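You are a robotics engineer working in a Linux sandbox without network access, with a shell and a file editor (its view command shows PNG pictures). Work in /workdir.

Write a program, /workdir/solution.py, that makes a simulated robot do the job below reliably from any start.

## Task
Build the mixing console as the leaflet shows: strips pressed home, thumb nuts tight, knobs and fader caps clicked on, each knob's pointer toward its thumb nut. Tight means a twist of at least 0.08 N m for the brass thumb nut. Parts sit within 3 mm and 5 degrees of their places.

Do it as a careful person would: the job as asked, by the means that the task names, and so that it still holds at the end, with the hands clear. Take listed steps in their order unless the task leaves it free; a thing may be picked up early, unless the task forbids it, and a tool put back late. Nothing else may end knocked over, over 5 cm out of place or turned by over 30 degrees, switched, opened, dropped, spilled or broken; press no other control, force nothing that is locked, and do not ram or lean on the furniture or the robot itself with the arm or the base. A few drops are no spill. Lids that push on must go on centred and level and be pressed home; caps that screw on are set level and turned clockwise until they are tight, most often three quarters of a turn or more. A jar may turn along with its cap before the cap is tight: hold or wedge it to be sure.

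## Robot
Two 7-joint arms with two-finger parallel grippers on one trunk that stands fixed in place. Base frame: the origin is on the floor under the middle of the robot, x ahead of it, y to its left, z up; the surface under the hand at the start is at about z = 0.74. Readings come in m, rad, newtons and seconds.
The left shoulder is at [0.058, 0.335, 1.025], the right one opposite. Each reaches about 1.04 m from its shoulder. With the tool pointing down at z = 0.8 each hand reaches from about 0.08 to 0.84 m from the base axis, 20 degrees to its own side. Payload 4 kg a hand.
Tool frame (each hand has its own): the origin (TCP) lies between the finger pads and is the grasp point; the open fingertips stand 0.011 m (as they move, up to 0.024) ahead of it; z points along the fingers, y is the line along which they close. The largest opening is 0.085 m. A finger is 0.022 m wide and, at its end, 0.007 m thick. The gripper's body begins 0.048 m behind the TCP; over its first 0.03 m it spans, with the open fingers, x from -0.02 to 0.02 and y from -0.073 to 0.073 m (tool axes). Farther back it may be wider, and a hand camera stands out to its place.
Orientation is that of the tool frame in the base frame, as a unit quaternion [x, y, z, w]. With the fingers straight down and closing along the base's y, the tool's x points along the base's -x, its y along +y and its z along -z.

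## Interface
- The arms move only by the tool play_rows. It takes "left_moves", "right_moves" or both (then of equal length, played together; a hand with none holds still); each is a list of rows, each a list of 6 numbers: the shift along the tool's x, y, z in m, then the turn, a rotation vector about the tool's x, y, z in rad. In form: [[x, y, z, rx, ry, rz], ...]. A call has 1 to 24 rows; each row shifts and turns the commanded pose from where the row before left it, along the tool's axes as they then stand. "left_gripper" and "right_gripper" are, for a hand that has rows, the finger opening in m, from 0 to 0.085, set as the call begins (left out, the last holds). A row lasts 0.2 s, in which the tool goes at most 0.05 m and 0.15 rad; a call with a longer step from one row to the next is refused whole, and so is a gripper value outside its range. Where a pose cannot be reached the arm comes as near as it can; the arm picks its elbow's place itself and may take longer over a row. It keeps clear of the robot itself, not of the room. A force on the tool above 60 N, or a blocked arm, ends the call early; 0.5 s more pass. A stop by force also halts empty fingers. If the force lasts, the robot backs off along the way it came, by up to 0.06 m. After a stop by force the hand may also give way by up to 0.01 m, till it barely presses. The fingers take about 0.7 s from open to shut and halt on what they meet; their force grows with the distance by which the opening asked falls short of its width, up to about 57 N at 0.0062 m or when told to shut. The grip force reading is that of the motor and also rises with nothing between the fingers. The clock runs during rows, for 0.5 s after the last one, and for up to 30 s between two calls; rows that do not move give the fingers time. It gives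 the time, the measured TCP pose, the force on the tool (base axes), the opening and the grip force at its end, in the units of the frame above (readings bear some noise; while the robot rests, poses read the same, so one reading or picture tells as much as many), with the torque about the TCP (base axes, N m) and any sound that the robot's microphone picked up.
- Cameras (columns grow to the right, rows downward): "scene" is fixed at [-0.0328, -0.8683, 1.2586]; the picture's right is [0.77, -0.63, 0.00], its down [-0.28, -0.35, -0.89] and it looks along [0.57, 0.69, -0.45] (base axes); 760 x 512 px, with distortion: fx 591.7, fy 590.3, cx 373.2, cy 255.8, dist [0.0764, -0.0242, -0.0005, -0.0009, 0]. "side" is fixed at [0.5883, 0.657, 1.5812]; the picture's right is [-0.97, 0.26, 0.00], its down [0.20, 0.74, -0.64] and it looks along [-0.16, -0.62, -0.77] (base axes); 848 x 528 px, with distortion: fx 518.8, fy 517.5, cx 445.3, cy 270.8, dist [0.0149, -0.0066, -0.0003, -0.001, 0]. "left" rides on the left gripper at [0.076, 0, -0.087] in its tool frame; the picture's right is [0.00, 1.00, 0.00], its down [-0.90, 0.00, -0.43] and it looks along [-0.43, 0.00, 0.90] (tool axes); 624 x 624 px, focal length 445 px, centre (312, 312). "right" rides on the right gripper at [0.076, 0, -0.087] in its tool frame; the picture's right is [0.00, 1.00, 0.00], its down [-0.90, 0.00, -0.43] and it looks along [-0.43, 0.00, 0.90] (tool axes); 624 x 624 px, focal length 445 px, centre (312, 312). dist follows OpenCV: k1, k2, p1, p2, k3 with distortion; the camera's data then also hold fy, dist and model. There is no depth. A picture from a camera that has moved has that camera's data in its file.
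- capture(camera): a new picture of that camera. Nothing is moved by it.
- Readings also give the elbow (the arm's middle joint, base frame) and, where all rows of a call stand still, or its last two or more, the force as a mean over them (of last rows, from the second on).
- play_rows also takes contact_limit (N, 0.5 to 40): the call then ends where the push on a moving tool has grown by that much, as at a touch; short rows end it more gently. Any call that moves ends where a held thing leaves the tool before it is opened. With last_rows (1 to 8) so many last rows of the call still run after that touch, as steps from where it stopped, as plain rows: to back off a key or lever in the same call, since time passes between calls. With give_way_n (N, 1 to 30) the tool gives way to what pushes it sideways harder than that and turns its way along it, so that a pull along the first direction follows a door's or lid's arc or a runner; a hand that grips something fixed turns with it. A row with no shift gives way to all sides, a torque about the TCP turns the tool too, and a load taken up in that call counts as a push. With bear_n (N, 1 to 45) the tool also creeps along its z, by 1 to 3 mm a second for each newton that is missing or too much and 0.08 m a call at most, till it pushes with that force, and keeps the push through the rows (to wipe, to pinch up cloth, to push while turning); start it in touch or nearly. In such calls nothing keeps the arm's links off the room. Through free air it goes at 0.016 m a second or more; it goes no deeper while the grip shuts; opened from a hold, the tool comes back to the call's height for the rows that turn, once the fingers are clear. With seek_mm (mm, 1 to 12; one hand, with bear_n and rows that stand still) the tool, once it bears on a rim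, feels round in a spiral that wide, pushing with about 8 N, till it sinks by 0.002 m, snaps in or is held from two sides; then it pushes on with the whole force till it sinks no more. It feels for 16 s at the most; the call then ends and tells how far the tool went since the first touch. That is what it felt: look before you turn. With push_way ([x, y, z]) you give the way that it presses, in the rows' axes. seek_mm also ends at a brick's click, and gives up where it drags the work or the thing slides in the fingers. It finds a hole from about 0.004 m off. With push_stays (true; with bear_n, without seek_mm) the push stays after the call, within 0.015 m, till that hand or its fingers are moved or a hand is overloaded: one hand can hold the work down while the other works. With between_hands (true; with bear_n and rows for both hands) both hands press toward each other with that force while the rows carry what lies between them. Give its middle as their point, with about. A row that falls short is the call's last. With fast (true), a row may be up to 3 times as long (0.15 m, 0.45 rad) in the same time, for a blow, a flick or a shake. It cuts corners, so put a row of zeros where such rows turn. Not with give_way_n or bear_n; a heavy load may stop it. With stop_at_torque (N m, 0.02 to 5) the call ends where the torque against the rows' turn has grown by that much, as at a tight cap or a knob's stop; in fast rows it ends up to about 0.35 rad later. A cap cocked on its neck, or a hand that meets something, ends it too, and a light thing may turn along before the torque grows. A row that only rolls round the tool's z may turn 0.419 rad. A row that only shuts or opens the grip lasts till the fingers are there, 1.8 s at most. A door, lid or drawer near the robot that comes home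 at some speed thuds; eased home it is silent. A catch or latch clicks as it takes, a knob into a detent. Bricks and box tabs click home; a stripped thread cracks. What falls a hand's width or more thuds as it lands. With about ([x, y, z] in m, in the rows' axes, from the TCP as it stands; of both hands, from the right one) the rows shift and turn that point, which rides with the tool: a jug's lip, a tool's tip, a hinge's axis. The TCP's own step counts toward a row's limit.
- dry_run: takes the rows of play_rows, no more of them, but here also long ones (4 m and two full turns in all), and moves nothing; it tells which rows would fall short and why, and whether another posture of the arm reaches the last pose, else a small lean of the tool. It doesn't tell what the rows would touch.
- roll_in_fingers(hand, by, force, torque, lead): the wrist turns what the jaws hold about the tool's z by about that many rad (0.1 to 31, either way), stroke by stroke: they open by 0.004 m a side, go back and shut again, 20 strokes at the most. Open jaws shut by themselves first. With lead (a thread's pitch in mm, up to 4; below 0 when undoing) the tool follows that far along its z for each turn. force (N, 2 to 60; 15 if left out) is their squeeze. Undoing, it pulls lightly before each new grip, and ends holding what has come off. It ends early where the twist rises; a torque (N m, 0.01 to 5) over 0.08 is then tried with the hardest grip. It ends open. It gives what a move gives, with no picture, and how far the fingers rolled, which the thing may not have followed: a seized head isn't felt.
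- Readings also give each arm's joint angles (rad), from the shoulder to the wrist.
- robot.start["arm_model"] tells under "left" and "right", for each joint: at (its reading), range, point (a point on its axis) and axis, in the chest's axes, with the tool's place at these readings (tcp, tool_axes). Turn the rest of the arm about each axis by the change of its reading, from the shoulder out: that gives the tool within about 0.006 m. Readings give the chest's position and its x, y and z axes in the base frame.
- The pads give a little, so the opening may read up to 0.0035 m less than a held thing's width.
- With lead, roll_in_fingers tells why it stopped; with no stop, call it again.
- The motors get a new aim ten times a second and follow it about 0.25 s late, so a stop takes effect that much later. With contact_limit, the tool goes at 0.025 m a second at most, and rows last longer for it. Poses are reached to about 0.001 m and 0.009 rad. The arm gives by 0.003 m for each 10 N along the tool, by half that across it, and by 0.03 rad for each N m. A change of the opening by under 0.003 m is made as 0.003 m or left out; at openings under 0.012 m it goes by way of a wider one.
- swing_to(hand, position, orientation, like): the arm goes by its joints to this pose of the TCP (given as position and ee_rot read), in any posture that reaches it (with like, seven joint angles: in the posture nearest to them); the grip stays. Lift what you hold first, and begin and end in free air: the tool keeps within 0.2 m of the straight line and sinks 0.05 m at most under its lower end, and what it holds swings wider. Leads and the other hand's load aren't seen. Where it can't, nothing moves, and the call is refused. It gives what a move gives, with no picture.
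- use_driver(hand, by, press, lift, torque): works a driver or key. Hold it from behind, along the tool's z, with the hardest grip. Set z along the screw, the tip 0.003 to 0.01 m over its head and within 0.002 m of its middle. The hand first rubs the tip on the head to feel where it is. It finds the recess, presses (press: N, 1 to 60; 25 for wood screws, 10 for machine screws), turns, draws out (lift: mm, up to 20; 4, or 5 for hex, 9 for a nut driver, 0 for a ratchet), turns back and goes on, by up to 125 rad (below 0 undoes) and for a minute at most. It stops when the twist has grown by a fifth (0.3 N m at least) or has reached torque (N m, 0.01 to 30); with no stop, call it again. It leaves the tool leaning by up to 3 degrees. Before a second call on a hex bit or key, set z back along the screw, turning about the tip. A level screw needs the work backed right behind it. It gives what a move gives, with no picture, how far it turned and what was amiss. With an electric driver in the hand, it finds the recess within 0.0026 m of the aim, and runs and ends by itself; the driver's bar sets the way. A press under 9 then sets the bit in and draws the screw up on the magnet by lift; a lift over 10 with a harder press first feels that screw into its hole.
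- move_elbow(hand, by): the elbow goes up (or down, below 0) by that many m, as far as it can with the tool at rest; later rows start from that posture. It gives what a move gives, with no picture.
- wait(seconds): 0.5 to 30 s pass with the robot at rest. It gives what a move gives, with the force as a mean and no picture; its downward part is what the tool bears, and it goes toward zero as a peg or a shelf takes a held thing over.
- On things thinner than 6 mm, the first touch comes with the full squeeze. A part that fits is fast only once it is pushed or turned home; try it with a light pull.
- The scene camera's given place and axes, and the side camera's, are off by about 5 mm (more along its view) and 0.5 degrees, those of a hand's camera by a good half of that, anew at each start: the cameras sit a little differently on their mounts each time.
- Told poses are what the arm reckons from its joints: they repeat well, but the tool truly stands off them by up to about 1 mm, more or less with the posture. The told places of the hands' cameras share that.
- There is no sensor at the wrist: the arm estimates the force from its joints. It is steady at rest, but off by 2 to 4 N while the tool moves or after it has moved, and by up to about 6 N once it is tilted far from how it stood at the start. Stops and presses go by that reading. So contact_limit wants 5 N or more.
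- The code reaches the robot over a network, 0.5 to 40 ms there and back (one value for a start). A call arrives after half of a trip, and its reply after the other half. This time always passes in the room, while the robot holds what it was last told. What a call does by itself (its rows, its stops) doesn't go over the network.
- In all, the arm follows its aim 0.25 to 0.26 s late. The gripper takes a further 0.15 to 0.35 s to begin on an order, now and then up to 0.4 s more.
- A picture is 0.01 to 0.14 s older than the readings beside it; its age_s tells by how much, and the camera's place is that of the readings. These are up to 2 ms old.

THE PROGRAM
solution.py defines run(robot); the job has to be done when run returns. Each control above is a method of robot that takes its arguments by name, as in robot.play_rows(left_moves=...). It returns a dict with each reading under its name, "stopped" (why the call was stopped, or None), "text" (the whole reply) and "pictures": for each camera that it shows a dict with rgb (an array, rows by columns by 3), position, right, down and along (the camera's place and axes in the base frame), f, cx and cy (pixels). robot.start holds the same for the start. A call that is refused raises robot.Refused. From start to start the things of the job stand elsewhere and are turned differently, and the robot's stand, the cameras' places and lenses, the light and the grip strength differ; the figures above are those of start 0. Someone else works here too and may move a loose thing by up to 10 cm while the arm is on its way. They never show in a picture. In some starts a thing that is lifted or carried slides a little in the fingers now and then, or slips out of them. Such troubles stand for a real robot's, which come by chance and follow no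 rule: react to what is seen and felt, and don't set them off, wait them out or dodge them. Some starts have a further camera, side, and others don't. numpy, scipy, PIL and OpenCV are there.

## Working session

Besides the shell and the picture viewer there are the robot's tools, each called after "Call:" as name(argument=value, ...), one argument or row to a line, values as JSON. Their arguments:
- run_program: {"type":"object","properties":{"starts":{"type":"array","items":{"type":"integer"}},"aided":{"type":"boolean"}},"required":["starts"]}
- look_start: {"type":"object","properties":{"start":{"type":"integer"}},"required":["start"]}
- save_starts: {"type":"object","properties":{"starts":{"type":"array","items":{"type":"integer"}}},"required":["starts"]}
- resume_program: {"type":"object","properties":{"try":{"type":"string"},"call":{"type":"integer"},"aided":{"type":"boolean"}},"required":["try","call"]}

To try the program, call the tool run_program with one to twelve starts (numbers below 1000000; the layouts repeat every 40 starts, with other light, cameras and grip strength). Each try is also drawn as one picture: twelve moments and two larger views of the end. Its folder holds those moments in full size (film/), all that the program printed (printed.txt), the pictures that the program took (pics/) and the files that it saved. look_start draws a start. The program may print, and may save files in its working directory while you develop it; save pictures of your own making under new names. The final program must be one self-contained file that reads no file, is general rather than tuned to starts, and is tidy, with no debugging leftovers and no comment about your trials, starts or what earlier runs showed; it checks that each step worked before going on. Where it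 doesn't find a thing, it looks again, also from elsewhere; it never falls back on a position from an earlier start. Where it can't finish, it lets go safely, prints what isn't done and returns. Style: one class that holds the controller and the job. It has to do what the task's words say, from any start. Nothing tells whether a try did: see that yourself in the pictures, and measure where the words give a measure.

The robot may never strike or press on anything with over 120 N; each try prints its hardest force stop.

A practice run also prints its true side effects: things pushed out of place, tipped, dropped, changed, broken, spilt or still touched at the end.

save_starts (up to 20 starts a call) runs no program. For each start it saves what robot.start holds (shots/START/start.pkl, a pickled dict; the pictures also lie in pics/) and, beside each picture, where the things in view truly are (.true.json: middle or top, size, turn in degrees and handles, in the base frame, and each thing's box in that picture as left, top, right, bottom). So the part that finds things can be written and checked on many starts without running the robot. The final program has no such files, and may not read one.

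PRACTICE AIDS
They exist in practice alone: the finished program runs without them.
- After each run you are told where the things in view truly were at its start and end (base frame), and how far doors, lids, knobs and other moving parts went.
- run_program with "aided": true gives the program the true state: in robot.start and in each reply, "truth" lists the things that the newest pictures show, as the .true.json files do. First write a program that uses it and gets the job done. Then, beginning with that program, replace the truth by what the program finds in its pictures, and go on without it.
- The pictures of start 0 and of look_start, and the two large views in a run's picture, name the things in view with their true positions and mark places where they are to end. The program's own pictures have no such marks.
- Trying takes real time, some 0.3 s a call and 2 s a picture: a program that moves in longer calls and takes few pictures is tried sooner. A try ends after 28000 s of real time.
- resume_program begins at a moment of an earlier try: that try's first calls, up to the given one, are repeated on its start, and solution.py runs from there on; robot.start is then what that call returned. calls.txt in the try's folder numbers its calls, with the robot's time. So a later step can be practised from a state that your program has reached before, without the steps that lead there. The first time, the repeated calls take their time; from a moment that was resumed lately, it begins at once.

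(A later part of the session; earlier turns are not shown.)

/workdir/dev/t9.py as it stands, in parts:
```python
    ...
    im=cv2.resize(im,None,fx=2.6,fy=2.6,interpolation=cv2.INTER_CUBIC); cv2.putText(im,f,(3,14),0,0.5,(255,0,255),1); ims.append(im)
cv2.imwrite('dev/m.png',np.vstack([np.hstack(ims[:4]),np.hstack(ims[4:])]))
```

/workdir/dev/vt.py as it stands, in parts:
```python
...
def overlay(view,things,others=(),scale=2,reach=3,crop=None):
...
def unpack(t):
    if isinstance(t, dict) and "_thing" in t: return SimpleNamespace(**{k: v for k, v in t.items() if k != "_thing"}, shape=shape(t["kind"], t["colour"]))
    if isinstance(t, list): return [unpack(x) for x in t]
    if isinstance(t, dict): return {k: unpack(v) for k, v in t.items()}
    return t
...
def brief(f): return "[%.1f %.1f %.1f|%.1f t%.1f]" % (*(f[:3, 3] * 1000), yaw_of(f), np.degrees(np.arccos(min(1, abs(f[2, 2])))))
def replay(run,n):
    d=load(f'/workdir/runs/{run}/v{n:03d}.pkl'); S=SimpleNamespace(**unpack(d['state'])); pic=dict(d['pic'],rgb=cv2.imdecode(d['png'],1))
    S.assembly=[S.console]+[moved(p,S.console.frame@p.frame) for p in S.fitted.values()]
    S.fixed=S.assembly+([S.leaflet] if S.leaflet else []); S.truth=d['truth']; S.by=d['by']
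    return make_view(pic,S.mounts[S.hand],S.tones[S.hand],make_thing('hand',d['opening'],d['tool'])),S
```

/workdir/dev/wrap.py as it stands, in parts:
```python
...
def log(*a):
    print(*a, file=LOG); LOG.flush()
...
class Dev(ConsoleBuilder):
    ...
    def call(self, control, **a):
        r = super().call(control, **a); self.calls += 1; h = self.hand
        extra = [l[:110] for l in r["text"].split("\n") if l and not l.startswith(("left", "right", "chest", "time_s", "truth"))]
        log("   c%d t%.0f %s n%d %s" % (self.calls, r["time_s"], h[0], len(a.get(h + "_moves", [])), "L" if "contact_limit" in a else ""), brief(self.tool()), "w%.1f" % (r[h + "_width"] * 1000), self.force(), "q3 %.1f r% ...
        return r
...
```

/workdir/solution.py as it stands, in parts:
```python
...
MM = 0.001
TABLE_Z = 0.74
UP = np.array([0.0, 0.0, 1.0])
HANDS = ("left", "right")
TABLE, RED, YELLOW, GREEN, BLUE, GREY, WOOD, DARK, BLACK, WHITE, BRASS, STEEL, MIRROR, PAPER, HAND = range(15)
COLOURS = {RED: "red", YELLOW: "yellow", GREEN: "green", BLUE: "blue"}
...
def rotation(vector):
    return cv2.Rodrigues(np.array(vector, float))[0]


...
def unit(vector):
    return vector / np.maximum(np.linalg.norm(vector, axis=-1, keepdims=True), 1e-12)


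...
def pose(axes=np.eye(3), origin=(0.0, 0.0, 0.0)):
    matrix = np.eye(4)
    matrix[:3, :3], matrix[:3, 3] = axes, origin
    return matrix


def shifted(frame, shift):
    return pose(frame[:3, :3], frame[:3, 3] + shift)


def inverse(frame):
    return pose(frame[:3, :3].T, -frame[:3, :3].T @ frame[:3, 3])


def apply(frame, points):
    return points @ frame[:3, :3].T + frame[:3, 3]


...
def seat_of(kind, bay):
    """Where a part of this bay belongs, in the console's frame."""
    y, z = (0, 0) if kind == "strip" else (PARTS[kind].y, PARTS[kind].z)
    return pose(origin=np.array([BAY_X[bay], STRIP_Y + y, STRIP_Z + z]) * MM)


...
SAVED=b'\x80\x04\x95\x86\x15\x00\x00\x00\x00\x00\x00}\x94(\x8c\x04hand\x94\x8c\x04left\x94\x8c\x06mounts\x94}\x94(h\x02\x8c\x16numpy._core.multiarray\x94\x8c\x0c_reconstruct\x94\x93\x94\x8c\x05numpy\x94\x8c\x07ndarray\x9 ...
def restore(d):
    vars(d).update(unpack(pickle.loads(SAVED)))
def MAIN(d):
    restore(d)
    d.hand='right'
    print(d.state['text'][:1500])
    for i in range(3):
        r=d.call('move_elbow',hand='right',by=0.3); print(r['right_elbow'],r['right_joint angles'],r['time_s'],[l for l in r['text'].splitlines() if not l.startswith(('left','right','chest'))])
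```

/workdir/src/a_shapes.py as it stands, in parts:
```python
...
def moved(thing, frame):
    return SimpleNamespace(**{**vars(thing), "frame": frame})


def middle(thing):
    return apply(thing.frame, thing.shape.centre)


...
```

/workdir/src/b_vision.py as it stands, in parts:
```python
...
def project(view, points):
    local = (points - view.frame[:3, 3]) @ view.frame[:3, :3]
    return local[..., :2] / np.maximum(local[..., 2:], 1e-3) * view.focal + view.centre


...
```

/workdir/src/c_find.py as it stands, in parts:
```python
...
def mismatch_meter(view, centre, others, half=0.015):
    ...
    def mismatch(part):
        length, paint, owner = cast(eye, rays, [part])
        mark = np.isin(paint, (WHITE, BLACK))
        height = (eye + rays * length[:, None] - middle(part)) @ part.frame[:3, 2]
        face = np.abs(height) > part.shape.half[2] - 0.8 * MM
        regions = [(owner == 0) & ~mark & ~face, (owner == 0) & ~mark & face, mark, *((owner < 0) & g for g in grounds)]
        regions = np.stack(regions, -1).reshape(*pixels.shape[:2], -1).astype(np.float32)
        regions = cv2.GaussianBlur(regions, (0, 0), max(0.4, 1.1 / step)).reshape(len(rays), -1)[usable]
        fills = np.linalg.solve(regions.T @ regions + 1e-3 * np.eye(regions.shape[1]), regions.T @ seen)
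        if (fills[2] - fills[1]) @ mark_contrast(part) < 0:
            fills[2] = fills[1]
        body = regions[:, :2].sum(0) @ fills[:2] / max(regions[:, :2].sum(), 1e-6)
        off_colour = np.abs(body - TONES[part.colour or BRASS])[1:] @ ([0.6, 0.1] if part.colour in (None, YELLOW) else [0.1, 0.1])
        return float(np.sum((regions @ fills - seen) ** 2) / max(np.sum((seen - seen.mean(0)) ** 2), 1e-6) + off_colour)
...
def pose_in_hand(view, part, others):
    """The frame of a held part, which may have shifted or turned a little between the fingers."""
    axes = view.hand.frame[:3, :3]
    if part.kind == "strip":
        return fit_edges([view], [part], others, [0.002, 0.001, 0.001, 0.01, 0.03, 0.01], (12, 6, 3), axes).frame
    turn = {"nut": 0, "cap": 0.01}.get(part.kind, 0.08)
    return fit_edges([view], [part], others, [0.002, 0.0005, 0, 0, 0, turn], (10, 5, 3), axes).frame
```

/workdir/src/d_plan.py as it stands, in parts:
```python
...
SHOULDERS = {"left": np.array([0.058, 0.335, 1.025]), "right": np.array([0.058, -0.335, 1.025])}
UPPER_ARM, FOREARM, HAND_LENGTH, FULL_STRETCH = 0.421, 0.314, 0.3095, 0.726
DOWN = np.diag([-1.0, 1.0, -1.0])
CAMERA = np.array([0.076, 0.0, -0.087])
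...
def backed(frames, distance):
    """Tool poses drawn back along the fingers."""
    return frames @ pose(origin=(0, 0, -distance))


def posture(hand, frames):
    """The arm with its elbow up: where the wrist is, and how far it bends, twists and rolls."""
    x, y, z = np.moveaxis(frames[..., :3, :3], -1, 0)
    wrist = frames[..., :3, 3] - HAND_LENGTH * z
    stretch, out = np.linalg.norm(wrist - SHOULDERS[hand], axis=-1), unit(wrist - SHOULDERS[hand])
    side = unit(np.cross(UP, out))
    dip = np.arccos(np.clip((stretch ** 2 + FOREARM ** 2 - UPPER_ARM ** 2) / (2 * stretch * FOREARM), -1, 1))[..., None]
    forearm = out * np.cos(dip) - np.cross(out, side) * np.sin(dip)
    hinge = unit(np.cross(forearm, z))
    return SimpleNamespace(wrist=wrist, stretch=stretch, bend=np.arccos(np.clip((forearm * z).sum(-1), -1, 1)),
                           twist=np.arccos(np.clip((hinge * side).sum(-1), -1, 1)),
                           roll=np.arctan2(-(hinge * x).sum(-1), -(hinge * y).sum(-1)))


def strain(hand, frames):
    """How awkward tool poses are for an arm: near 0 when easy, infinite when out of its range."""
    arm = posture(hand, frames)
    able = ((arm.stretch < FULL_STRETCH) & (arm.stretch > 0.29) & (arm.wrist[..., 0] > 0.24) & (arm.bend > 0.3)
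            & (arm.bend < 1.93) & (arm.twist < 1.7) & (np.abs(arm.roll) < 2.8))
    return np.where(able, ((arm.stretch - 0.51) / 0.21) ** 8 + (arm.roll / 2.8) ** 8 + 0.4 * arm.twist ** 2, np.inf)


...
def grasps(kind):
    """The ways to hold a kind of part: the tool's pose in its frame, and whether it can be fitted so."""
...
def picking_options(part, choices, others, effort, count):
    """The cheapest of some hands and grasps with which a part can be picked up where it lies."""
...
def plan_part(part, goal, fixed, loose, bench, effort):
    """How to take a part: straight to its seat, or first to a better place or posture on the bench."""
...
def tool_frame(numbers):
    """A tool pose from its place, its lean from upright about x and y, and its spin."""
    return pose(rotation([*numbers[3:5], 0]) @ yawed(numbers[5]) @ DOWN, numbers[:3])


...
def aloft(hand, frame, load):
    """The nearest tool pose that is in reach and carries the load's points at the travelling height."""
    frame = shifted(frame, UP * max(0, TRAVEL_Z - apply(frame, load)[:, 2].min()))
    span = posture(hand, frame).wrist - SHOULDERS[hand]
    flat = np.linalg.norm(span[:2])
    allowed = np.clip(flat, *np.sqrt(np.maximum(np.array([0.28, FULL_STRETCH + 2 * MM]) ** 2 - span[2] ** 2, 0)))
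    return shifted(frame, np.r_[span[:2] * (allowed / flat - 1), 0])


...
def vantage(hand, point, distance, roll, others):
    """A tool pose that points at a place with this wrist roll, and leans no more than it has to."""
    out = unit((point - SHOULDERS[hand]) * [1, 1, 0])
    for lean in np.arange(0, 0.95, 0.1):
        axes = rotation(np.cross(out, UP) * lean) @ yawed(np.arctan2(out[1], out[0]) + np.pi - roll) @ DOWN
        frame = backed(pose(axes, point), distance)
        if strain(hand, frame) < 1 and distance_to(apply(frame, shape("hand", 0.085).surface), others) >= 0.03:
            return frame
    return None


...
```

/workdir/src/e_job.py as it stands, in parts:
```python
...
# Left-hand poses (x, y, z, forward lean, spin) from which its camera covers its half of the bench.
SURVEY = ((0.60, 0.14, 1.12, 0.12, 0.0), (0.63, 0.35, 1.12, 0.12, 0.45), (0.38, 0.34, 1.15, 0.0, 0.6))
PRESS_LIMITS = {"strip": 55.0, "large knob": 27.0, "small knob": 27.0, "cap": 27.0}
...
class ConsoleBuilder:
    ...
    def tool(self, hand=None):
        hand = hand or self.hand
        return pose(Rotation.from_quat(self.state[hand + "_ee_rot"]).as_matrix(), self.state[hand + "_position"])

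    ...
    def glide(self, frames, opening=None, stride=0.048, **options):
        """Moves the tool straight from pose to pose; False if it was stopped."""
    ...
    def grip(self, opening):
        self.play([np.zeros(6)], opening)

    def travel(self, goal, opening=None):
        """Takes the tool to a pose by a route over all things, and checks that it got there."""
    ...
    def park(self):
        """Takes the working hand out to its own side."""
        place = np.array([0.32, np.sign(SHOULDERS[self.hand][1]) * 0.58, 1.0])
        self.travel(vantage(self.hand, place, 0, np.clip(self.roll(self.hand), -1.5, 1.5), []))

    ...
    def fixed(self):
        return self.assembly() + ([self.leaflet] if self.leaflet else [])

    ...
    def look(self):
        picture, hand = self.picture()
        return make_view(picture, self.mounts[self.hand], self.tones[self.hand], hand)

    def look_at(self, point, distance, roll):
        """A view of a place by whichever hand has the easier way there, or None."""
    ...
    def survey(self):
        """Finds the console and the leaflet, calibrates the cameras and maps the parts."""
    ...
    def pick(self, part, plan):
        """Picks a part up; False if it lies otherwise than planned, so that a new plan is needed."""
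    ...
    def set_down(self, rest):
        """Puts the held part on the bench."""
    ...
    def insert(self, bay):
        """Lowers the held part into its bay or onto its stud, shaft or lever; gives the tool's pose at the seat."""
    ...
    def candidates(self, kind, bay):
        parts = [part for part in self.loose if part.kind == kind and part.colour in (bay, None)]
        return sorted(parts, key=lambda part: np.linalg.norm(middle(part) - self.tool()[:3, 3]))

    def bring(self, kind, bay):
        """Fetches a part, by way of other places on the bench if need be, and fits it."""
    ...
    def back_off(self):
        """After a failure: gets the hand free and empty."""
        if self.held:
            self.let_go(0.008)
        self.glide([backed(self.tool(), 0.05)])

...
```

```bash
cd /workdir; for s in 0 7 23; do echo "### $s"; awk '/^== bring/{name=$3" "$4" "$5; n=0} /fit (nut|large|small|cap|strip)/{last=$0} /aim \(/{n++; if(n<=2){match($0,/held.*/); print name, substr($0,RSTART+8,28)}} /heard|twist/{match($0,/\[.(heard|the tw|roll|stop).*/); print "      ", $1, $7, $8, $9, $10,$11,$12, substr($0,RSTART,60)}' runs/014_start$s/log.txt | cut -c1-130 | head -64; done
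```

```text
### 0
strip red call [-22.3 0.0 71.3|90.0 t0.3]')
       c66 822.0|0.7 t0.6] w6.7 [-0.4 -1.1 22.6] ['heard: snap']
strip yellow call [22.1 -0.6 71.6|-90.1 t0.1]'
       c96 821.8|-179.0 t1.0] w6.7 [-2.9 0.5 34.7] ['heard: snap']
strip green call [-21.7 -0.4 70.3|90.0 t0.2]'
       c143 820.6|1.0 t0.9] w6.7 [-1.6 2. 37.7] ['heard: snap']
strip blue call [23.9 -0.3 70.8|-90.0 t0.4]'
       c170 821.6|-179.2 t0.3] w6.7 [-4.9 -1.2 30.9] ['heard: snap']
nut red call [-0.5 0.1 29.7|180.0 t0.0]')
       c193 823.6|132.9 t0.6] w30.4 [ 0.8 -0.6    c193 t454 r n0  [669.9 -1.7 823.6|132.9 t0.6] w30.4 [ 0.8
nut yellow call [-0.5 0.0 28.9|-135.0 t0.0]'
       c232 822.2|-160.3 t0.4] w30.7 [ 0.7 -0.4    c232 t687 r n0  [671.1 -44.8 822.2|-160.3 t0.4] w30.7 [ 0
nut green call [-0.7 -0.1 29.1|-45.0 t0.0]'
       c273 823.5|98.7 t0.9] w30.7 [ 0.1 -0.1    c273 t912 r n0  [671.4 -86.6 823.5|98.7 t0.9] w30.7 [ 0.1
nut blue call [0.1 0.1 30.1|-180.0 t0.0]')
       c427 825.4|-99.1 t0.9] w31.4 [ 0.9 -0.3    c427 t1424 r n0  [672.5 -129.1 825.4|-99.1 t0.9] w31.4 [ 
large knob red [-0.4 -0.8 28.1|-60.0 t0.0]'
       c454 823.4|-149.3 t1.1] w22.1 [-4.4 0.2 26.7] ['heard: snap']
large knob green [-0.2 -0.3 27.6|-119.9 t0.0]
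       c515 823.1|150.9 t0.5] w21.8 [-2.8 -0.4 27.9] ['heard: snap']
small knob green [-0.0 -0.3 28.9|-105.5 t0.0]
small knob green [-2.4 -0.1 32.9|-105.7 t0.0]
       c748 910.3|170.6 t0.9] w22.1 [ 1. -0.4 ['heard: thud']
cap yellow call [1.7 -0.2 28.9|89.9 t0.0]')
cap yellow call [2.2 -0.3 28.1|89.9 t0.0]')
       c798 823.6|1.1 t0.3] w14.1 [-3.4 3.8 16.8] ['heard: snap']
cap green call [2.0 -0.2 28.1|90.0 t0.0]')
       c841 823.0|0.9 t1.1] w14.1 [-1. 2.1 24.9] ['heard: snap']
### 7
strip red call [23.7 -0.1 71.2|-90.0 t0.1]'
       c68 821.0|-177.6 t1.0] w6.8 [-1.9 -2.1 38.9] ['heard: snap']
strip yellow call [22.3 0.2 71.3|-90.1 t0.1]')
       c94 821.8|-177.6 t0.5] w6.8 [-6. -3. 30.2] ['heard: snap']
strip green call [22.5 0.2 70.9|-90.1 t0.1]')
       c134 821.2|-177.6 t0.3] w6.8 [-3.2 0.8 23.8] ['heard: snap']
strip blue call [22.0 0.3 70.9|-90.1 t0.1]')
       c157 821.5|-177.6 t0.5] w6.8 [-5.7 -0.8 24.6] ['heard: snap']
       c177 864.1|119.5 t0.5] w0.0 [-0.3 -1.6 0.1] ['heard: thud', 'stopped in row 11 (left hand): the held thi
nut red call [0.4 0.6 29.1|180.0 t0.0]')
       c209 821.6|147.5 t0.6] w30.4 [-0.3 -1.6 -1.8]    c209 t478 l n0  [559.9 152.1 821.6|147.5 t0.6] w30.4 [-0.
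nut yellow call [0.8 0.5 30.0|135.0 t0.0]')
       c243 824.3|101.9 t1.4] w30.8 [-2. -0.7 -0.8]    c243 t706 l n0  [561.3 110.3 824.3|101.9 t1.4] w30.8 [-2.
nut blue call [-0.5 -0.2 29.6|-90.0 t0.0]'
       c339 823.6|-133.0 t0.8] w30.8 [-2.1 1.7 2.4]    c339 t1007 r n0  [564.8 25.2 823.6|-133.0 t0.8] w30.8 [-2
large knob red [-1.2 0.6 28.9|-119.9 t0.0]'
       c377 824.0|152.8 t0.1] w21.6 [-3.4 -0.5 20.9] ['heard: snap']
large knob yellow [-0.2 0.1 29.0|-70.5 t0.0]')
large knob yellow [-0.2 0.0 29.0|-68.2 t0.0]')
       c414 822.6|-156.0 t0.4] w21.2 [ 0.5 -0.4 ['heard: snap']
large knob green [0.1 0.2 28.2|61.5 t0.0]')
       c439 823.2|-25.8 t0.2] w21.6 [-2.3 -0.9 24.8] ['heard: snap']
large knob blue [-0.1 -0.1 27.5|-59.9 t0.0]'
       c464 822.7|-147.7 t0.9] w21.6 [-1.4 -0.3 20.6] ['heard: snap']
small knob red [0.7 0.2 29.2|-89.7 t0.0]')
       c489 824.7|-177.1 t0.4] w15.9 [-5.1 -0.2 25.2] ['heard: snap']
small knob yellow [0.4 -0.2 28.7|-75.3 t0.0]')
       c514 823.7|-162.6 t0.9] w15.2 [-3.3 -2.7 28.8] ['heard: snap']
small knob green [0.4 -0.1 28.0|-105.2 t0.0]'
       c540 823.1|167.3 t1.0] w15.2 [-2.7 -3.5 30.8] ['heard: snap']
small knob blue [0.0 0.2 28.6|-89.9 t0.0]')
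       c565 823.7|-177.7 t0.6] w15.9 [-4.6 -2.2 27.7] ['heard: snap']
       c579 863.5|-133.2 t0.4] w0.0 [0. 0.9 1.7] ['heard: thud', 'stopped in row 19 (right hand): the held th
cap red call [1.5 -0.7 28.7|89.9 t0.0]')
cap red call [2.4 -0.6 29.1|89.9 t0.0]')
cap yellow call [-1.6 0.3 29.0|-89.9 t0.0]')
cap yellow call [-0.1 0.2 27.4|-90.0 t0.0]')
       c847 823.8|-177.3 t0.1] w14.0 [-0.9 -1.5 17.3] ['heard: snap']
cap green call [-1.2 0.3 28.4|-90.0 t0.0]')
       c865 61.8 823.4|-177.4 t0.2] w14.0 [-2.9 -1. ['heard: snap']
cap blue call [-1.6 0.1 28.4|-90.0 t0.0]')
       c899 19.4 830.5|-177.6 t0.1] w14.0 [-0.5 -1.8 ['heard: pop', 'stopped in row 4 (left hand): the force on t
cap blue call [-0.4 0.3 26.6|-90.0 t0.0]')
       c926 823.0|-177.4 t0.4] w14.0 [ 0.1 0.7 ['heard: snap, snap']
### 23
strip red call [23.3 -0.5 71.4|-89.9 t0.0]'
       c58 821.7|-172.0 t0.5] w6.6 [-3. 0.4 21.4] ['heard: snap']
strip yellow call [21.7 -0.5 71.5|-90.0 t0.2]'
       c81 821.7|-171.9 t0.1] w6.6 [-4.9 -2.7 18.2] ['heard: snap']
strip green call [23.3 0.0 69.8|-90.1 t0.3]')
       c125 820.3|-172.1 t0.6] w6.6 [-0.9 2.1 27.9] ['heard: snap']
strip blue call [21.5 -0.6 72.5|-89.9 t0.1]'
       c154 822.3|-172.1 t1.3] w6.6 [-5.3 -0.9 35.9] ['heard: snap']
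nut red call [0.4 0.3 29.3|-180.0 t0.0]')
       c177 824.2|160.5 t1.0] w30.8 [-0.1 0.4 2.1]    c177 t443 l n0  [690.9 12.3 824.2|160.5 t1.0] w30.8 [-0.1
nut yellow call [0.3 -0.0 29.9|-135.0 t0.0]'
       c215 823.5|-160.3 t0.1] w30.8 [-2.5 2.1 -0.5]    c215 t676 r n0  [697.1 -29.7 823.5|-160.3 t0.1] w30.8 [-2
nut green call [-0.8 -0.2 29.1|-135.0 t0.0]
       c237 822.3|-156.3 t0.6] w30.8 [-1. 1.8 -0.8]    c237 t884 r n0  [702.9 -70.9 822.3|-156.3 t0.6] w30.8 [-1
large knob red [1.2 0.1 27.5|60.0 t0.0]')
       c407 822.7|-22.1 t0.9] w22.0 [-1.2 -1.2 23.7] ['heard: snap']
       c420 862.3|-104.3 t0.2] w0.0 [-2. 1.3 -0.3] ['heard: thud', 'stopped in row 7 (right hand): the held thi
small knob red [0.2 0.2 27.7|-90.0 t0.0]')
       c550 823.8|-171.5 t1.0] w16.1 [-0.9 2.8 25.5] ['heard: snap']
small knob blue [2.0 -0.7 27.8|-75.6 t0.0]')
small knob blue [2.0 -0.8 27.8|-73.5 t0.0]')
cap green call [1.0 -0.5 28.2|89.8 t0.0]')
cap green call [1.4 -0.7 27.0|89.8 t0.0]')
       c809 -90.6 823.8|7.9 t0.2] w14.0 [ 4.7 ['heard: snap', 'stopped in row 4 (left hand): the force on 
cap blue call [1.8 -0.7 28.7|89.8 t0.0]')
       c834 823.5|8.1 t0.6] w14.0 [-2.7 -0.3 18.4] ['heard: snap']
```

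```bash
cd /workdir; awk '/^== bring cap yellow/{p=1} /^== bring cap green/{p=0} p' runs/014_start7/log.txt | cut -c1-150 | sed -n '3,40p'
```

```text
   c823 t1601 r n9  [319.5 -580.3 999.4|-137.1 t0.1] w84.8 [1.5 0.7 2.7] q3 0.6 r-1.65 
   c824 t1604 l n8  [424.0 394.5 838.3|-23.9 t0.1] w25.6 [-2.8 -1.7  1.3] q3 0.1 r-2.47 
   c825 PIC v185 examine
      fit cap [-0.3 -0.2  0.   0.   0.  -7.8] 157 0.95
   c826 t1606 l n2  [424.0 394.1 812.7|-24.8 t0.1] w25.6 [-1.1 -1.6  0.8] q3 0.1 r-2.44 
   c827 t1606 l n1  [423.8 395.1 790.6|-24.8 t0.0] w25.6 [-0.6 -1.9  2.4] q3 0.1 r-2.43 
   c828 t1607 l n1  [424.6 395.0 790.8|-24.8 t0.0] w25.6 [-1.6 -2.2  2.3] q3 0.1 r-2.43 
   c829 t1608 l n1  [424.6 393.5 790.0|-24.8 t0.0] w25.6 [-0.3 -2.2  1.2] q3 0.1 r-2.43 
   c830 t1610 l n6 L [424.2 394.7 768.9|-24.2 t0.0] w25.6 [-0.6 -2.   2. ] q3 0.1 r-2.42 
   c831 t1611 l n1  [424.1 394.7 769.0|-24.2 t0.0] w14.0 [-0.6 -1.9  2. ] q3 0.1 r-2.42 
   c832 t1612 l n1  [423.8 394.5 789.0|-24.2 t0.1] w14.0 [ 1.3 -3.9 -0.6] q3 0.1 r-2.45 
   c833 t1617 l n23  [417.8 104.2 863.1|-177.5 t0.3] w14.0 [-0.2 -1.  -0.1] q3 -0.6 r-1.01 
   c834 t1618 l n5 L [419.2 104.7 838.9|-178.1 t0.2] w14.0 [ 0.8 -2.7  0.9] q3 -0.6 r-1.05 
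   c835 PIC v186 aim
      fit console [-1.  -0.5  0.2  0.  -0.   1.1] 964 0.64
      fit cap [-1.5  0.3 -0.  -0.   0.   1.9] 60 0.98
      fit strip [ 0.1  0.   0.  -0.   0.   1.2] 209 0.81
  aim ('[419.5 103.9 824.2|-177.3 t0.0]', 'held', '[-1.6 0.3 29.0|-89.9 t0.0]')
   c836 t1620 l n1  [419.5 103.6 835.4|-177.3 t0.4] w14.0 [ 0.4 -1.9  0.5] q3 -0.6 r-1.06 
   c837 t1621 l n1  [419.6 103.7 836.6|-177.3 t0.2] w14.0 [-0.5 -1.9 -1.5] q3 -0.6 r-1.06 
   c838 t1622 l n4 L [419.3 103.9 831.3|-177.3 t0.2] w14.0 [-2.1 -0.1 -1.6] q3 -0.6 r-1.06 ['stopped in row 3 (left hand): the force on the tool chang
   c839 PIC v187 aim
      fit console [ 0.3  0.1  0.1  0.  -0.   0.2] 849 0.61
      fit cap [ 1.5 -0.2  0.   0.   0.  -1.4] 59 1.00
      fit strip [ 0.1  0.   0.  -0.   0.   1. ] 195 0.79
  aim ('[418.3 103.8 822.7|-177.4 t0.0]', 'held', '[-0.1 0.2 27.4|-90.0 t0.0]')
   c840 t1624 l n1  [419.3 104.1 834.5|-177.3 t0.2] w14.0 [-1.9 -1.3 -0.8] q3 -0.6 r-1.06 
   c841 t1624 l n1  [418.3 103.4 834.1|-177.3 t0.2] w14.0 [-1.2 -2.  -1.8] q3 -0.6 r-1.06 
   c842 t1625 l n1  [417.9 103.7 834.2|-177.7 t0.5] w14.0 [-0.9 -2.  -1. ] q3 -0.6 r-1.07 
   c843 t1626 l n1  [419.2 104.2 834.3|-177.1 t0.2] w14.0 [-0.7 -2.4 -1.1] q3 -0.6 r-1.06 
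   c844 t1628 l n4 L [418.6 103.7 824.9|-177.1 t0.2] w14.0 [ 1.5 -2.5  0.1] q3 -0.6 r-1.07 ['stopped in row 4 (left hand): the force on the tool chang
   c845 t1628 l n1  [418.7 103.5 824.8|-177.1 t0.2] w14.0 [ 0.3 -1.8  5.8] q3 -0.6 r-1.07 
   c846 t1629 l n1  [418.7 103.4 824.7|-177.3 t0.1] w14.0 [ 0.6 -1.  12. ] q3 -0.6 r-1.07 
   c847 t1630 l n1  [418.9 103.8 823.8|-177.3 t0.1] w14.0 [-0.9 -1.5 17.3] q3 -0.6 r-1.07 ['heard: snap']
   c848 t1631 l n1  [418.9 103.8 823.9|-177.3 t0.2] w14.0 [ 1.  -3.3  2.5] q3 -0.6 r-1.07 
   c849 t1632 l n1  [418.4 103.9 822.0|-177.3 t0.2] w22.0 [ 0.8 -0.8 -0.8] q3 -0.6 r-1.08 
   c850 t1633 l n1  [418.6 103.8 867.8|-177.3 t0.2] w22.0 [-1.2 -4.1 -0.3] q3 -0.6 r-1.02 
   c851 PIC v188 fit
```

```bash
cd /workdir; grep -E "PIC|== bring cap" runs/014_start0/log.txt | sed -n '/cap yellow/,/cap blue/p' | tr '\n' ' '; python3 - <<'E'
import sys; sys.path.insert(0,'dev')
from vt import *
ims=[]
import re
L=open('runs/014_start0/log.txt').read(); L=L[L.index('== bring cap yellow'):]
ns=[int(x) for x in re.findall(r'PIC v(\d+)',L)[:2]]
for run,n,m in (('014_start7',185,186),('014_start0',*ns)):
    v,S=replay(run,n)
    c=min([p for p in S.loose if p.kind=='cap'],key=lambda p:np.linalg.norm(middle(p)-v.hand.frame[:3,3]))
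    px=project(v,middle(c)).astype(int)
    im=cv2.resize(v.rgb[px[1]-60:px[1]+60,px[0]-60:px[0]+60,::-1].astype(np.uint8),(480,480),interpolation=cv2.INTER_CUBIC); ims.append(im)
    v,S=replay(run,m)
    held=moved(S.held,v.hand.frame@S.held.frame)
    o=overlay(v,[held],S.assembly,scale=3,reach=10)
    ims.append(o[3*290:3*450,3*232:3*392]); ims.append(cv2.resize(v.rgb[290:450,232:392,::-1].astype(np.uint8),(480,480),interpolation=cv2.INTER_CUBIC))
cv2.imwrite('dev/m.png',np.vstack([np.hstack(ims[:3]),np.hstack(ims[3:])]))
E
```

```text
== bring cap yellow call 755 real 1994    c758 PIC v146 examine    c767 PIC v147 aim    c772 PIC v148 aim    c778 PIC v149 aim    c784 PIC v150 aim    c790 PIC v151 aim    c802 PIC v152 fit == bring cap green call 802 real 2068    c805 PIC v153 examine    c814 PIC v154 set_down    c820 PIC v155 examine    c831 PIC v156 aim    c845 PIC v157 fit == bring cap blue call 845 real 2134 
```

View /workdir/dev/m.png

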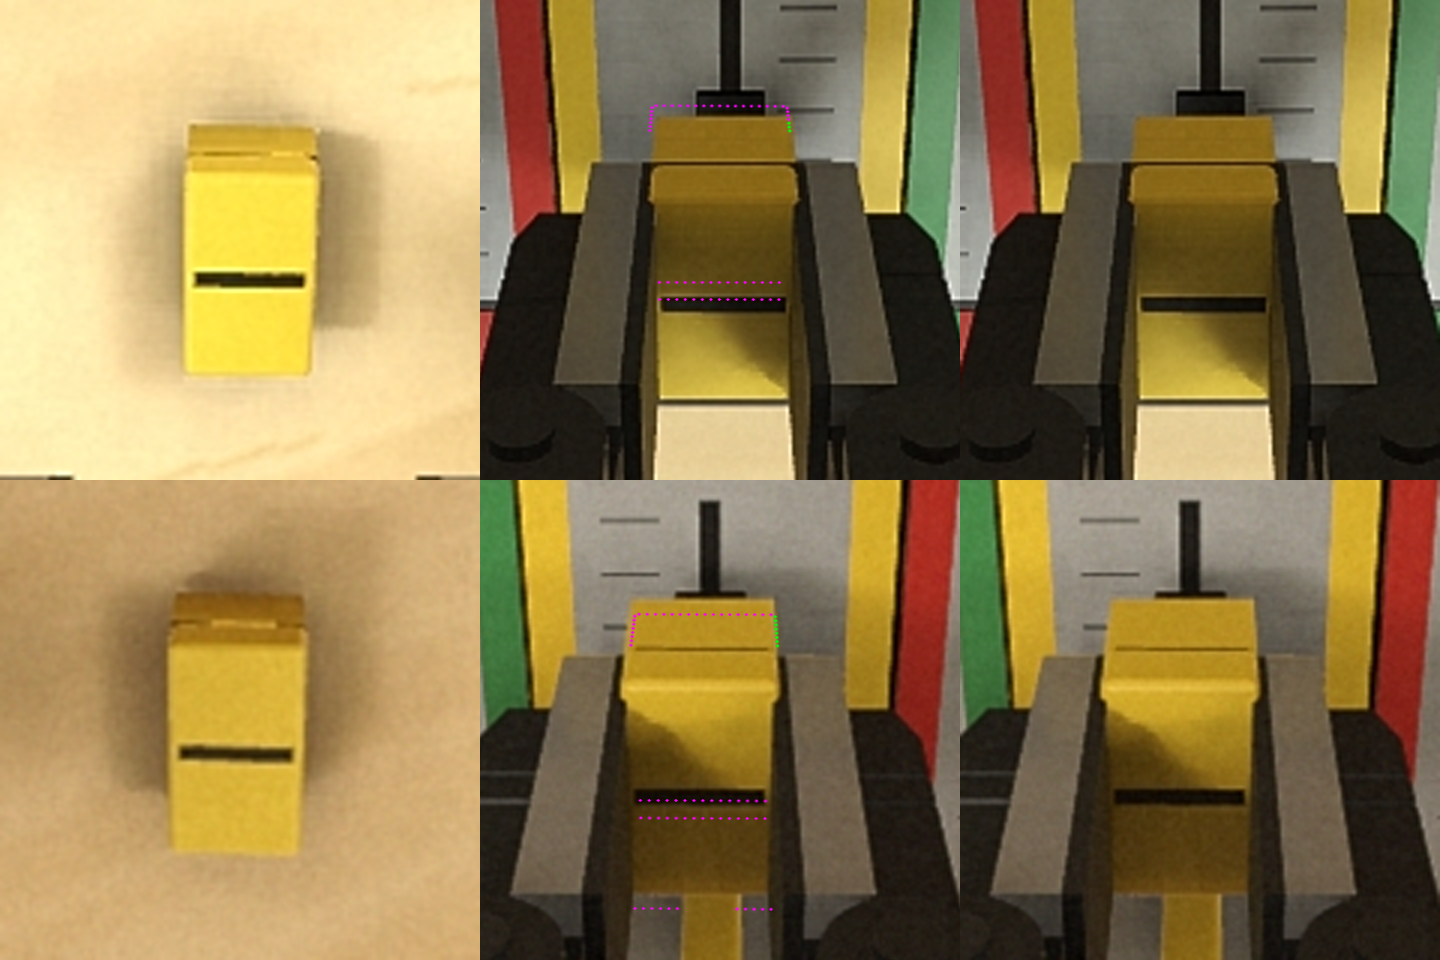

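```bash
cd /workdir; awk '/^== bring cap green/{p=1} /^== bring cap blue/{p=0} p' runs/014_start0/log.txt | cut -c1-130 | sed -n '2,42p'; awk '/^== bring cap blue/{p=1} p' runs/014_start7/log.txt | cut -c1-150 | grep -E "pick|fit cap|aim|L \[" 
```

```text
 pick cap [773.6 60.8 740.0|81.4 t0.0] left tool [768.0 61.7 770.2|171.4 t22.0] rest [655.9 116.5 740.0|80.0 t0.0]
   c803 t1846 l n24  [743.0 64.8 860.9|171.4 t21.9] w25.9 [-0.2  0.7 -0.9] q3 0.1 r-0.29 
   c804 t1848 l n1  [742.7 64.9 834.4|171.5 t21.9] w25.9 [-0.3  0.3 -0.3] q3 0.1 r-0.29 
   c805 PIC v153 examine
      fit cap [  0.1  -0.   -0.    0.    0.  -14.3] 126 1.00
   c806 t1850 l n2  [751.2 64.6 812.1|169.9 t21.9] w25.9 [ 0.3  0.7 -2.1] q3 0.1 r-0.26 
   c807 t1850 l n1  [759.8 62.8 790.8|169.9 t21.8] w25.9 [ 1.2  1.1 -0.6] q3 0.1 r-0.26 
   c808 t1851 l n1  [759.5 62.5 790.2|169.6 t22.4] w25.9 [ 0.8  1.3 -1.7] q3 0.1 r-0.26 
   c809 t1852 l n1  [759.4 62.9 791.0|170.1 t21.9] w25.9 [ 0.  -0.5 -1.4] q3 0.1 r-0.27 
   c810 t1854 l n6 L [767.7 61.6 770.0|169.6 t22.2] w25.9 [-0.6 -0.4 -0.4] q3 0.1 r-0.26 
   c811 t1855 l n1  [767.7 61.7 770.1|169.6 t22.2] w14.1 [-0.8 -0.3  0.1] q3 0.1 r-0.26 
   c812 t1856 l n1  [767.2 61.6 790.1|169.6 t22.1] w14.1 [-0.9  0.6 -2.3] q3 0.1 r-0.25 
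   c813 t1858 l n7  [650.1 117.1 799.9|170.1 t22.4] w14.1 [-0.4  0.8 -1.1] q3 0.1 r-0.28 
   c814 PIC v154 set_down
      fit cap [ 0.1  0.   0.   0.  -0.  -0.8] 69 1.00
   c815 t1859 l n1  [650.8 117.6 778.3|170.1 t21.6] w14.1 [-0.4  0.5 -0.9] q3 0.1 r-0.28 
   c816 t1861 l n7 L [650.7 117.6 770.2|170.2 t22.1] w14.1 [0.6 1.3 0.7] q3 0.1 r-0.29 ['stopped in row 7 (left hand): the force o
   c817 t1862 l n1  [650.7 117.6 770.1|170.2 t22.1] w25.9 [0.8 1.2 0.3] q3 0.1 r-0.29 
   c818 t1863 l n1  [633.2 120.3 812.2|170.1 t22.2] w25.9 [ 0.1 -0.2 -1.8] q3 0.1 r-0.29 
 pick cap [655.9 116.5 740.0|80.0 t0.0] left tool [655.9 116.5 768.3|170.0 t0.0] rest None
   c819 t1865 l n6  [656.2 116.6 838.5|169.8 t0.3] w25.9 [-0.6  0.9 -0.4] q3 -0.0 r-0.16 
   c820 PIC v155 examine
      fit cap [-0.1  0.  -0.  -0.  -0.  -9.7] 149 0.90
   c821 t1866 l n2  [657.0 116.7 812.6|170.4 t0.3] w25.9 [-0.5 -0.2 -0.7] q3 -0.0 r-0.17 
   c822 t1867 l n1  [657.5 116.6 790.7|169.8 t0.4] w25.9 [-1.   1.3 -0.5] q3 0.0 r-0.17 
   c823 t1868 l n1  [657.1 116.6 789.7|170.2 t0.5] w25.9 [-1.6  0.9 -0.4] q3 -0.0 r-0.17 
   c824 t1868 l n1  [656.9 116.4 790.6|170.2 t0.3] w25.9 [0.6 0.9 0.4] q3 0.0 r-0.18 
   c825 t1870 l n6 L [656.3 116.3 767.9|170.2 t0.4] w25.9 [-0.7 -0.3 -1.4] q3 -0.0 r-0.17 
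   c826 t1871 l n1  [656.4 116.2 768.1|170.2 t0.3] w14.1 [-0.4 -0.3 -1.1] q3 -0.0 r-0.17 
   c827 t1872 l n1  [656.6 117.3 787.9|170.2 t0.4] w14.1 [-1.   0.4 -0.5] q3 -0.0 r-0.17 
   c828 t1877 l n24  [529.3 -88.6 862.7|1.3 t0.2] w14.1 [-1.2 -0.7 -0.8] q3 -0.6 r2.10 
   c829 t1878 l n1  [529.0 -88.4 863.8|1.3 t0.3] w14.1 [-1.3 -0.7 -0.9] q3 -0.6 r2.10 
   c830 t1880 l n5 L [528.7 -87.8 836.9|0.8 t0.3] w14.1 [ 0.5  0.9 -0.5] q3 -0.6 r2.09 
   c831 PIC v156 aim
      fit console [-0.   0.2 -0.1  0.  -0.   2.7] 544 0.63
      fit cap [ 1.5 -0.2 -0.   0.   0.  -0.6] 78 0.99
      fit strip [ 0.2 -0.1  0.   0.   0.  -0. ] 67 0.60
  aim ('[530.8 -87.5 822.7|1.1 t0.0]', 'held', '[2.0 -0.2 28.1|90.0 t0.0]')
   c832 t1881 l n1  [531.2 -87.7 834.5|0.8 t0.3] w14.1 [-0.2  0.5 -0.5] q3 -0.6 r2.10 
   c833 t1882 l n1  [531.3 -87.7 834.6|1.4 t0.3] w14.1 [ 0.   1.  -0.6] q3 -0.6 r2.09 
   c834 t1883 l n1  [530.6 -87.3 834.6|1.3 t0.3] w14.1 [-0.7  1.1 -1.2] q3 -0.6 r2.09 
 pick cap [339.9 366.0 740.0|32.9 t0.0] left tool [344.7 369.1 769.9|-147.1 t22.0] rest [416.0 391.1 740.0|20.0 t0.0]
      fit cap [-0.2 -0.  -0.   0.   0.   3.5] 168 1.00
   c875 t1663 l n6 L [344.2 369.2 769.8|-145.2 t21.9] w36.0 [ 2.4 -2.9  0.2] q3 -0.5 r-0.63 
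      fit cap [-0.3 -0.   0.  -0.   0.   2.7] 98 0.98
   c881 t1670 l n6 L [422.2 393.1 770.4|-160.0 t22.1] w24.0 [-2.5 -1.9  0.5] q3 -0.5 r-0.49 ['stopped in row 6 (left hand): the force on the tool chan
 pick cap [416.0 391.1 740.0|20.0 t0.0] left tool [416.0 391.1 768.3|-70.0 t0.0] rest None
      fit cap [ -0.1  -0.2  -0.    0.    0.  -10. ] 163 0.98
   c890 t1681 l n6 L [415.8 390.9 768.4|-69.9 t0.3] w26.0 [ 0.4 -1.6  1.1] q3 -0.1 r-1.87 
   c894 t1689 l n4 L [421.7 19.1 838.7|-177.3 t0.2] w14.0 [-1.8 -5.2 -1.8] q3 -0.6 r-1.19 
   c895 PIC v195 aim
      fit cap [-1.5  0.1 -0.  -0.   0.   0.5] 62 0.94
  aim ('[423.2 19.7 823.6|-177.4 t0.0]', 'held', '[-1.6 0.1 28.4|-90.0 t0.0]')
   c899 t1694 l n4 L [423.0 19.4 830.5|-177.6 t0.1] w14.0 [-0.5 -1.8 -2.3] q3 -0.6 r-1.18 ['heard: pop', 'stopped in row 4 (left hand): the force on t
   c900 PIC v196 aim
      fit cap [ 1.2  0.2 -0.   0.   0.  -0.8] 55 1.00
  aim ('[422.3 19.6 822.3|-177.4 t0.0]', 'held', '[-0.4 0.3 26.6|-90.0 t0.0]')
   c905 t1698 l n4 L [421.4 19.1 833.4|-177.4 t0.2] w14.0 [-1.  -2.5  1.9] q3 -0.6 r-1.18 ['stopped in row 3 (left hand): the force on the tool change
   c906 PIC v197 aim
      fit cap [-1.6 -0.2 -0.   0.   0.  -1.8] 47 0.87
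  aim ('[423.8 19.5 824.9|-177.4 t0.0]', 'held', '[-2.0 0.1 29.0|-90.1 t0.0]')
   c911 t1704 l n4 L [423.8 18.7 832.5|-177.2 t0.4] w14.0 [-1.4 -1.8  1.6] q3 -0.6 r-1.18 ['stopped in row 4 (left hand): the force on the tool change
   c912 PIC v198 aim
      fit cap [ 0.2  0.1 -0.   0.   0.  -0.1] 52 1.00
  aim ('[423.7 19.4 824.0|-177.4 t0.0]', 'held', '[-1.8 0.3 27.9|-90.1 t0.0]')
   c917 t1709 l n4 L [424.1 18.9 832.0|-177.3 t0.3] w14.0 [-0.7 -2.4 -0.3] q3 -0.6 r-1.17 ['stopped in row 4 (left hand): the force on the tool change
   c918 PIC v199 aim
      fit cap [ 0.7 -0.  -0.   0.   0.  -0.9] 53 1.00
  aim ('[423.2 19.3 823.2|-177.4 t0.0]', 'held', '[-1.1 0.3 27.2|-90.2 t0.0]')
   c923 t1715 l n4 L [422.7 19.6 826.0|-177.3 t0.3] w14.0 [ 1.4 -3.1  1.2] q3 -0.6 r-1.18 ['stopped in row 4 (left hand): the force on the tool change
```

```bash
cd /workdir; python3 - <<'E'
import re
def sub(f,a,b):
    s=open(f).read(); assert s.count(a)==1,(f,a,s.count(a)); open(f,'w').write(s.replace(a,b))
sub('src/d_plan.py','''    return SimpleNamespace(wrist=wrist, stretch=stretch, bend=''','''    upper = unit(wrist - FOREARM * forearm - SHOULDERS[hand])
    return SimpleNamespace(wrist=wrist, stretch=stretch, lean=np.arcsin((np.cross(UP, upper) * side).sum(-1)),
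                           bend=''')
sub('src/d_plan.py','''& (arm.bend < 1.93) & (arm.twist < 1.7)''','''& (arm.bend < 1.93) & (arm.lean > LEAST_LEAN) & (arm.twist < 1.7)''')
sub('src/d_plan.py','''DOWN = np.diag''','''LEAST_LEAN = 0.25  # With the upper arm nearer to upright than this, the shoulder may swing round.
DOWN = np.diag''')
sub('src/d_plan.py','''    allowed = np.clip(flat, *np.sqrt(np.maximum(np.array([0.28, FULL_STRETCH + 2 * MM]) ** 2 - span[2] ** 2, 0)))
''','''    near, far, past_elbow = np.sqrt(np.maximum(np.array([0.28, FULL_STRETCH + 2 * MM, FOREARM]) ** 2 - (
        span[2] - np.array([0, 0, UPPER_ARM * np.cos(LEAST_LEAN)])) ** 2, 0))
    allowed = np.clip(flat, max(near, UPPER_ARM * np.sin(LEAST_LEAN) + past_elbow), far)
''')
sub('src/d_plan.py','for lean in np.arange(0, 0.95, 0.1):','for lean in sorted(np.arange(-0.4, 0.95, 0.1), key=abs):')
sub('src/e_job.py','(0.38, 0.34, 1.15, 0.0, 0.6))','(0.44, 0.34, 1.15, -0.15, 0.6))')
sub('src/e_job.py','np.array([0.32, np.sign(SHOULDERS[self.hand][1]) * 0.58, 1.0])','np.array([0.47, np.sign(SHOULDERS[self.hand][1]) * 0.6, 0.98])')
sub('src/c_find.py','body = regions[:, :2].sum(0) @ fills[:2] / max(regions[:, :2].sum(), 1e-6)','body = fills[0] if part.kind == "nut" else regions[:, :2].sum(0) @ fills[:2] / max(regions[:, :2].sum(), 1e-6)')
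sub('dev/wrap.py','''"q3 %.1f r%.2f" % (r[h + "_joint angles"][2], self.roll(h))''','''"q%.1f,%.1f,%.1f r%.2f/%.2f" % (*r[h + "_joint angles"][:3], self.roll(h), posture(h, self.tool()).roll)''')
E
cat > dev/build.py <<'E'
import sys,glob,os
src=''.join(open(f).read() for f in sorted(glob.glob('/workdir/src/?_*.py')))
if len(sys.argv)>1:
    src+=open('/workdir/dev/wrap.py').read()
    if len(sys.argv)>2: src+='SAVED=%r\n'%open(sys.argv[2],'rb').read()+'def restore(d):\n    vars(d).update(unpack(pickle.loads(SAVED)))\n'
    src+=open(sys.argv[1]).read() if os.path.exists(sys.argv[1]) else 'def MAIN(d):\n    '+sys.argv[1].replace('\\n','\n    ')+'\n'
compile(src,'solution.py','exec')
open('/workdir/solution.py','w').write(src); print(len(src.splitlines()),'lines')
E
cat > dev/x1.py <<'E'
def MAIN(d):
    d.survey()
    for c in COLOURS:
        try: d.bring("strip", c)
        except RuntimeError as e: log(e); d.back_off()
    # cap shift experiment
    for _ in range(4):
        part = d.candidates("cap", RED)[0]
        seat = d.console.frame @ seat_of("cap", RED)
        plan = plan_part(part, seat, d.fixed(), d.loose, d.bench, d.effort)
        if d.pick(part, plan):
            if plan.rest is None: break
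            d.set_down(plan.rest)
    def m(tag):
        v = d.look(); f = inverse(v.hand.frame) @ pose_in_hand(v, moved(d.held, v.hand.frame @ d.held.frame), d.fixed() + d.loose)
        log("HELD", tag, brief(f)); print(tag, brief(f))
    m("lifted")
    goal = seat @ inverse(d.held.frame)
    d.glide([shifted(d.tool(), 0.08 * UP)]); m("high")
    d.travel(shifted(goal, 0.06 * UP)); m("over 60")
    for h in (0.03, 0.02, 0.015):
        d.glide([shifted(goal, h * UP)]); m("over %.3f" % h)
    d.glide([shifted(goal, 0.05 * UP)]); m("up again")
    d.grip(0.03); d.held = None
    # drops
    rng = np.random.default_rng(int(d.console.frame[0, 3] * 1e4))
    todo = [p for p in d.loose]
    rng.shuffle(todo)
    n = 0
    for part in todo:
        part = min(d.loose, key=lambda p: np.linalg.norm(middle(p) - middle(part)))
        picks = picking_options(part, [(0, h, g) for g in grasps(part.kind) if g.final for h in HANDS], d.fixed() + [o for o in d.loose if o is not part], d.effort, 1)
        if not picks: continue
        try:
            if not d.pick(part, SimpleNamespace(hand=picks[0][1], grasp=picks[0][2], rest=None)): continue
            n += 1
            side = np.sign(SHOULDERS[d.hand][1])
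            if n % 3 == 0:
                spot = apply(d.console.frame, np.array([rng.uniform(-0.1, 0.1), rng.uniform(-0.08, 0.08), 0.1]))
                d.travel(vantage(d.hand, spot + 0.028 * UP, 0, 0, []))
            else:
                spot = np.array([rng.uniform(0.4, 0.6), side * rng.uniform(0.3, 0.5), 0.74 + rng.uniform(0.1, 0.14)])
                d.travel(vantage(d.hand, spot + 0.03 * UP, 0, 0, []))
                d.glide([d.tool() @ pose(rotation([0, -rng.uniform(0.5, 1.2), 0]))])
            d.grip(0.05); d.held = None
            log("DROP", part.kind, part.colour, spot)
            d.glide([backed(d.tool(), 0.05)])
        except RuntimeError as e:
            log("!!", e); d.back_off()
        if n >= 11: break
    log("DATASET")
    for x, y in [(0.4, 0.45), (0.65, 0.45), (0.45, 0.15), (0.45, -0.15), (0.4, -0.45), (0.65, -0.45)]:
        d.look_at(np.array([x, y, TABLE_Z]), 0.26, 0)
    for roll in (0, 2.1, -2.1):
        d.look_at(middle(d.console) + 0.03 * UP, 0.15, roll)
    truth = d.robot.capture(camera="scene").get("truth")
    spots = [np.array(t["centre"]) for t in truth if t["tilt"] > 20 and "strip" not in t["name"] and t["centre"][2] > 0.73]
    for spot in sorted(spots, key=lambda s: s[1]):
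        log("SPOT", spot * 1000)
        for roll in (2.1, 0, -2.1):
            try: d.look_at(spot, 0.1, roll)
            except RuntimeError as e: log(e)
E
python3 dev/build.py dev/x1.py; python3 - <<'E'
import sys; sys.path.insert(0,'/workdir/dev')
from vt import *
for p in ((0.47,0.6,0.98),(0.35,0.335,0.86),(0.35,0.335,1.0),(0.6,0.0,0.86)):
    f=pose(DOWN,p); print(posture('left',f).lean, aloft('left',f,np.zeros((1,3)))[:3,3], posture('left',aloft('left',f,np.zeros((1,3)))).lean)
for s in ((0.60, 0.14, 1.12, 0.12, 0.0), (0.63, 0.35, 1.12, 0.12, 0.45), (0.44, 0.34, 1.15, -0.15, 0.6)):
    print(posture('left',tool_frame([*s[:3],0,-s[3],s[4]])).lean)
E
```

```text
1541 lines
0.4821463539347782 [0.47 0.6  0.98] 0.4821463539347782
0.2795692786236659 [0.35  0.335 0.86 ] 0.2795692786236659
0.021790683972007386 [0.451 0.335 1.   ] 0.2500000000000002
0.942302139254002 [0.6  0.   0.86] 0.942302139254002
0.5819139330016163
0.5626468050260747
0.2775900869686755
```

```bash
cd /workdir; sed -i 's/^LEAST_LEAN = 0.25 /LEAST_LEAN = 0.2 /' src/d_plan.py; python3 dev/build.py dev/x1.py
```

```text
1541 lines
```

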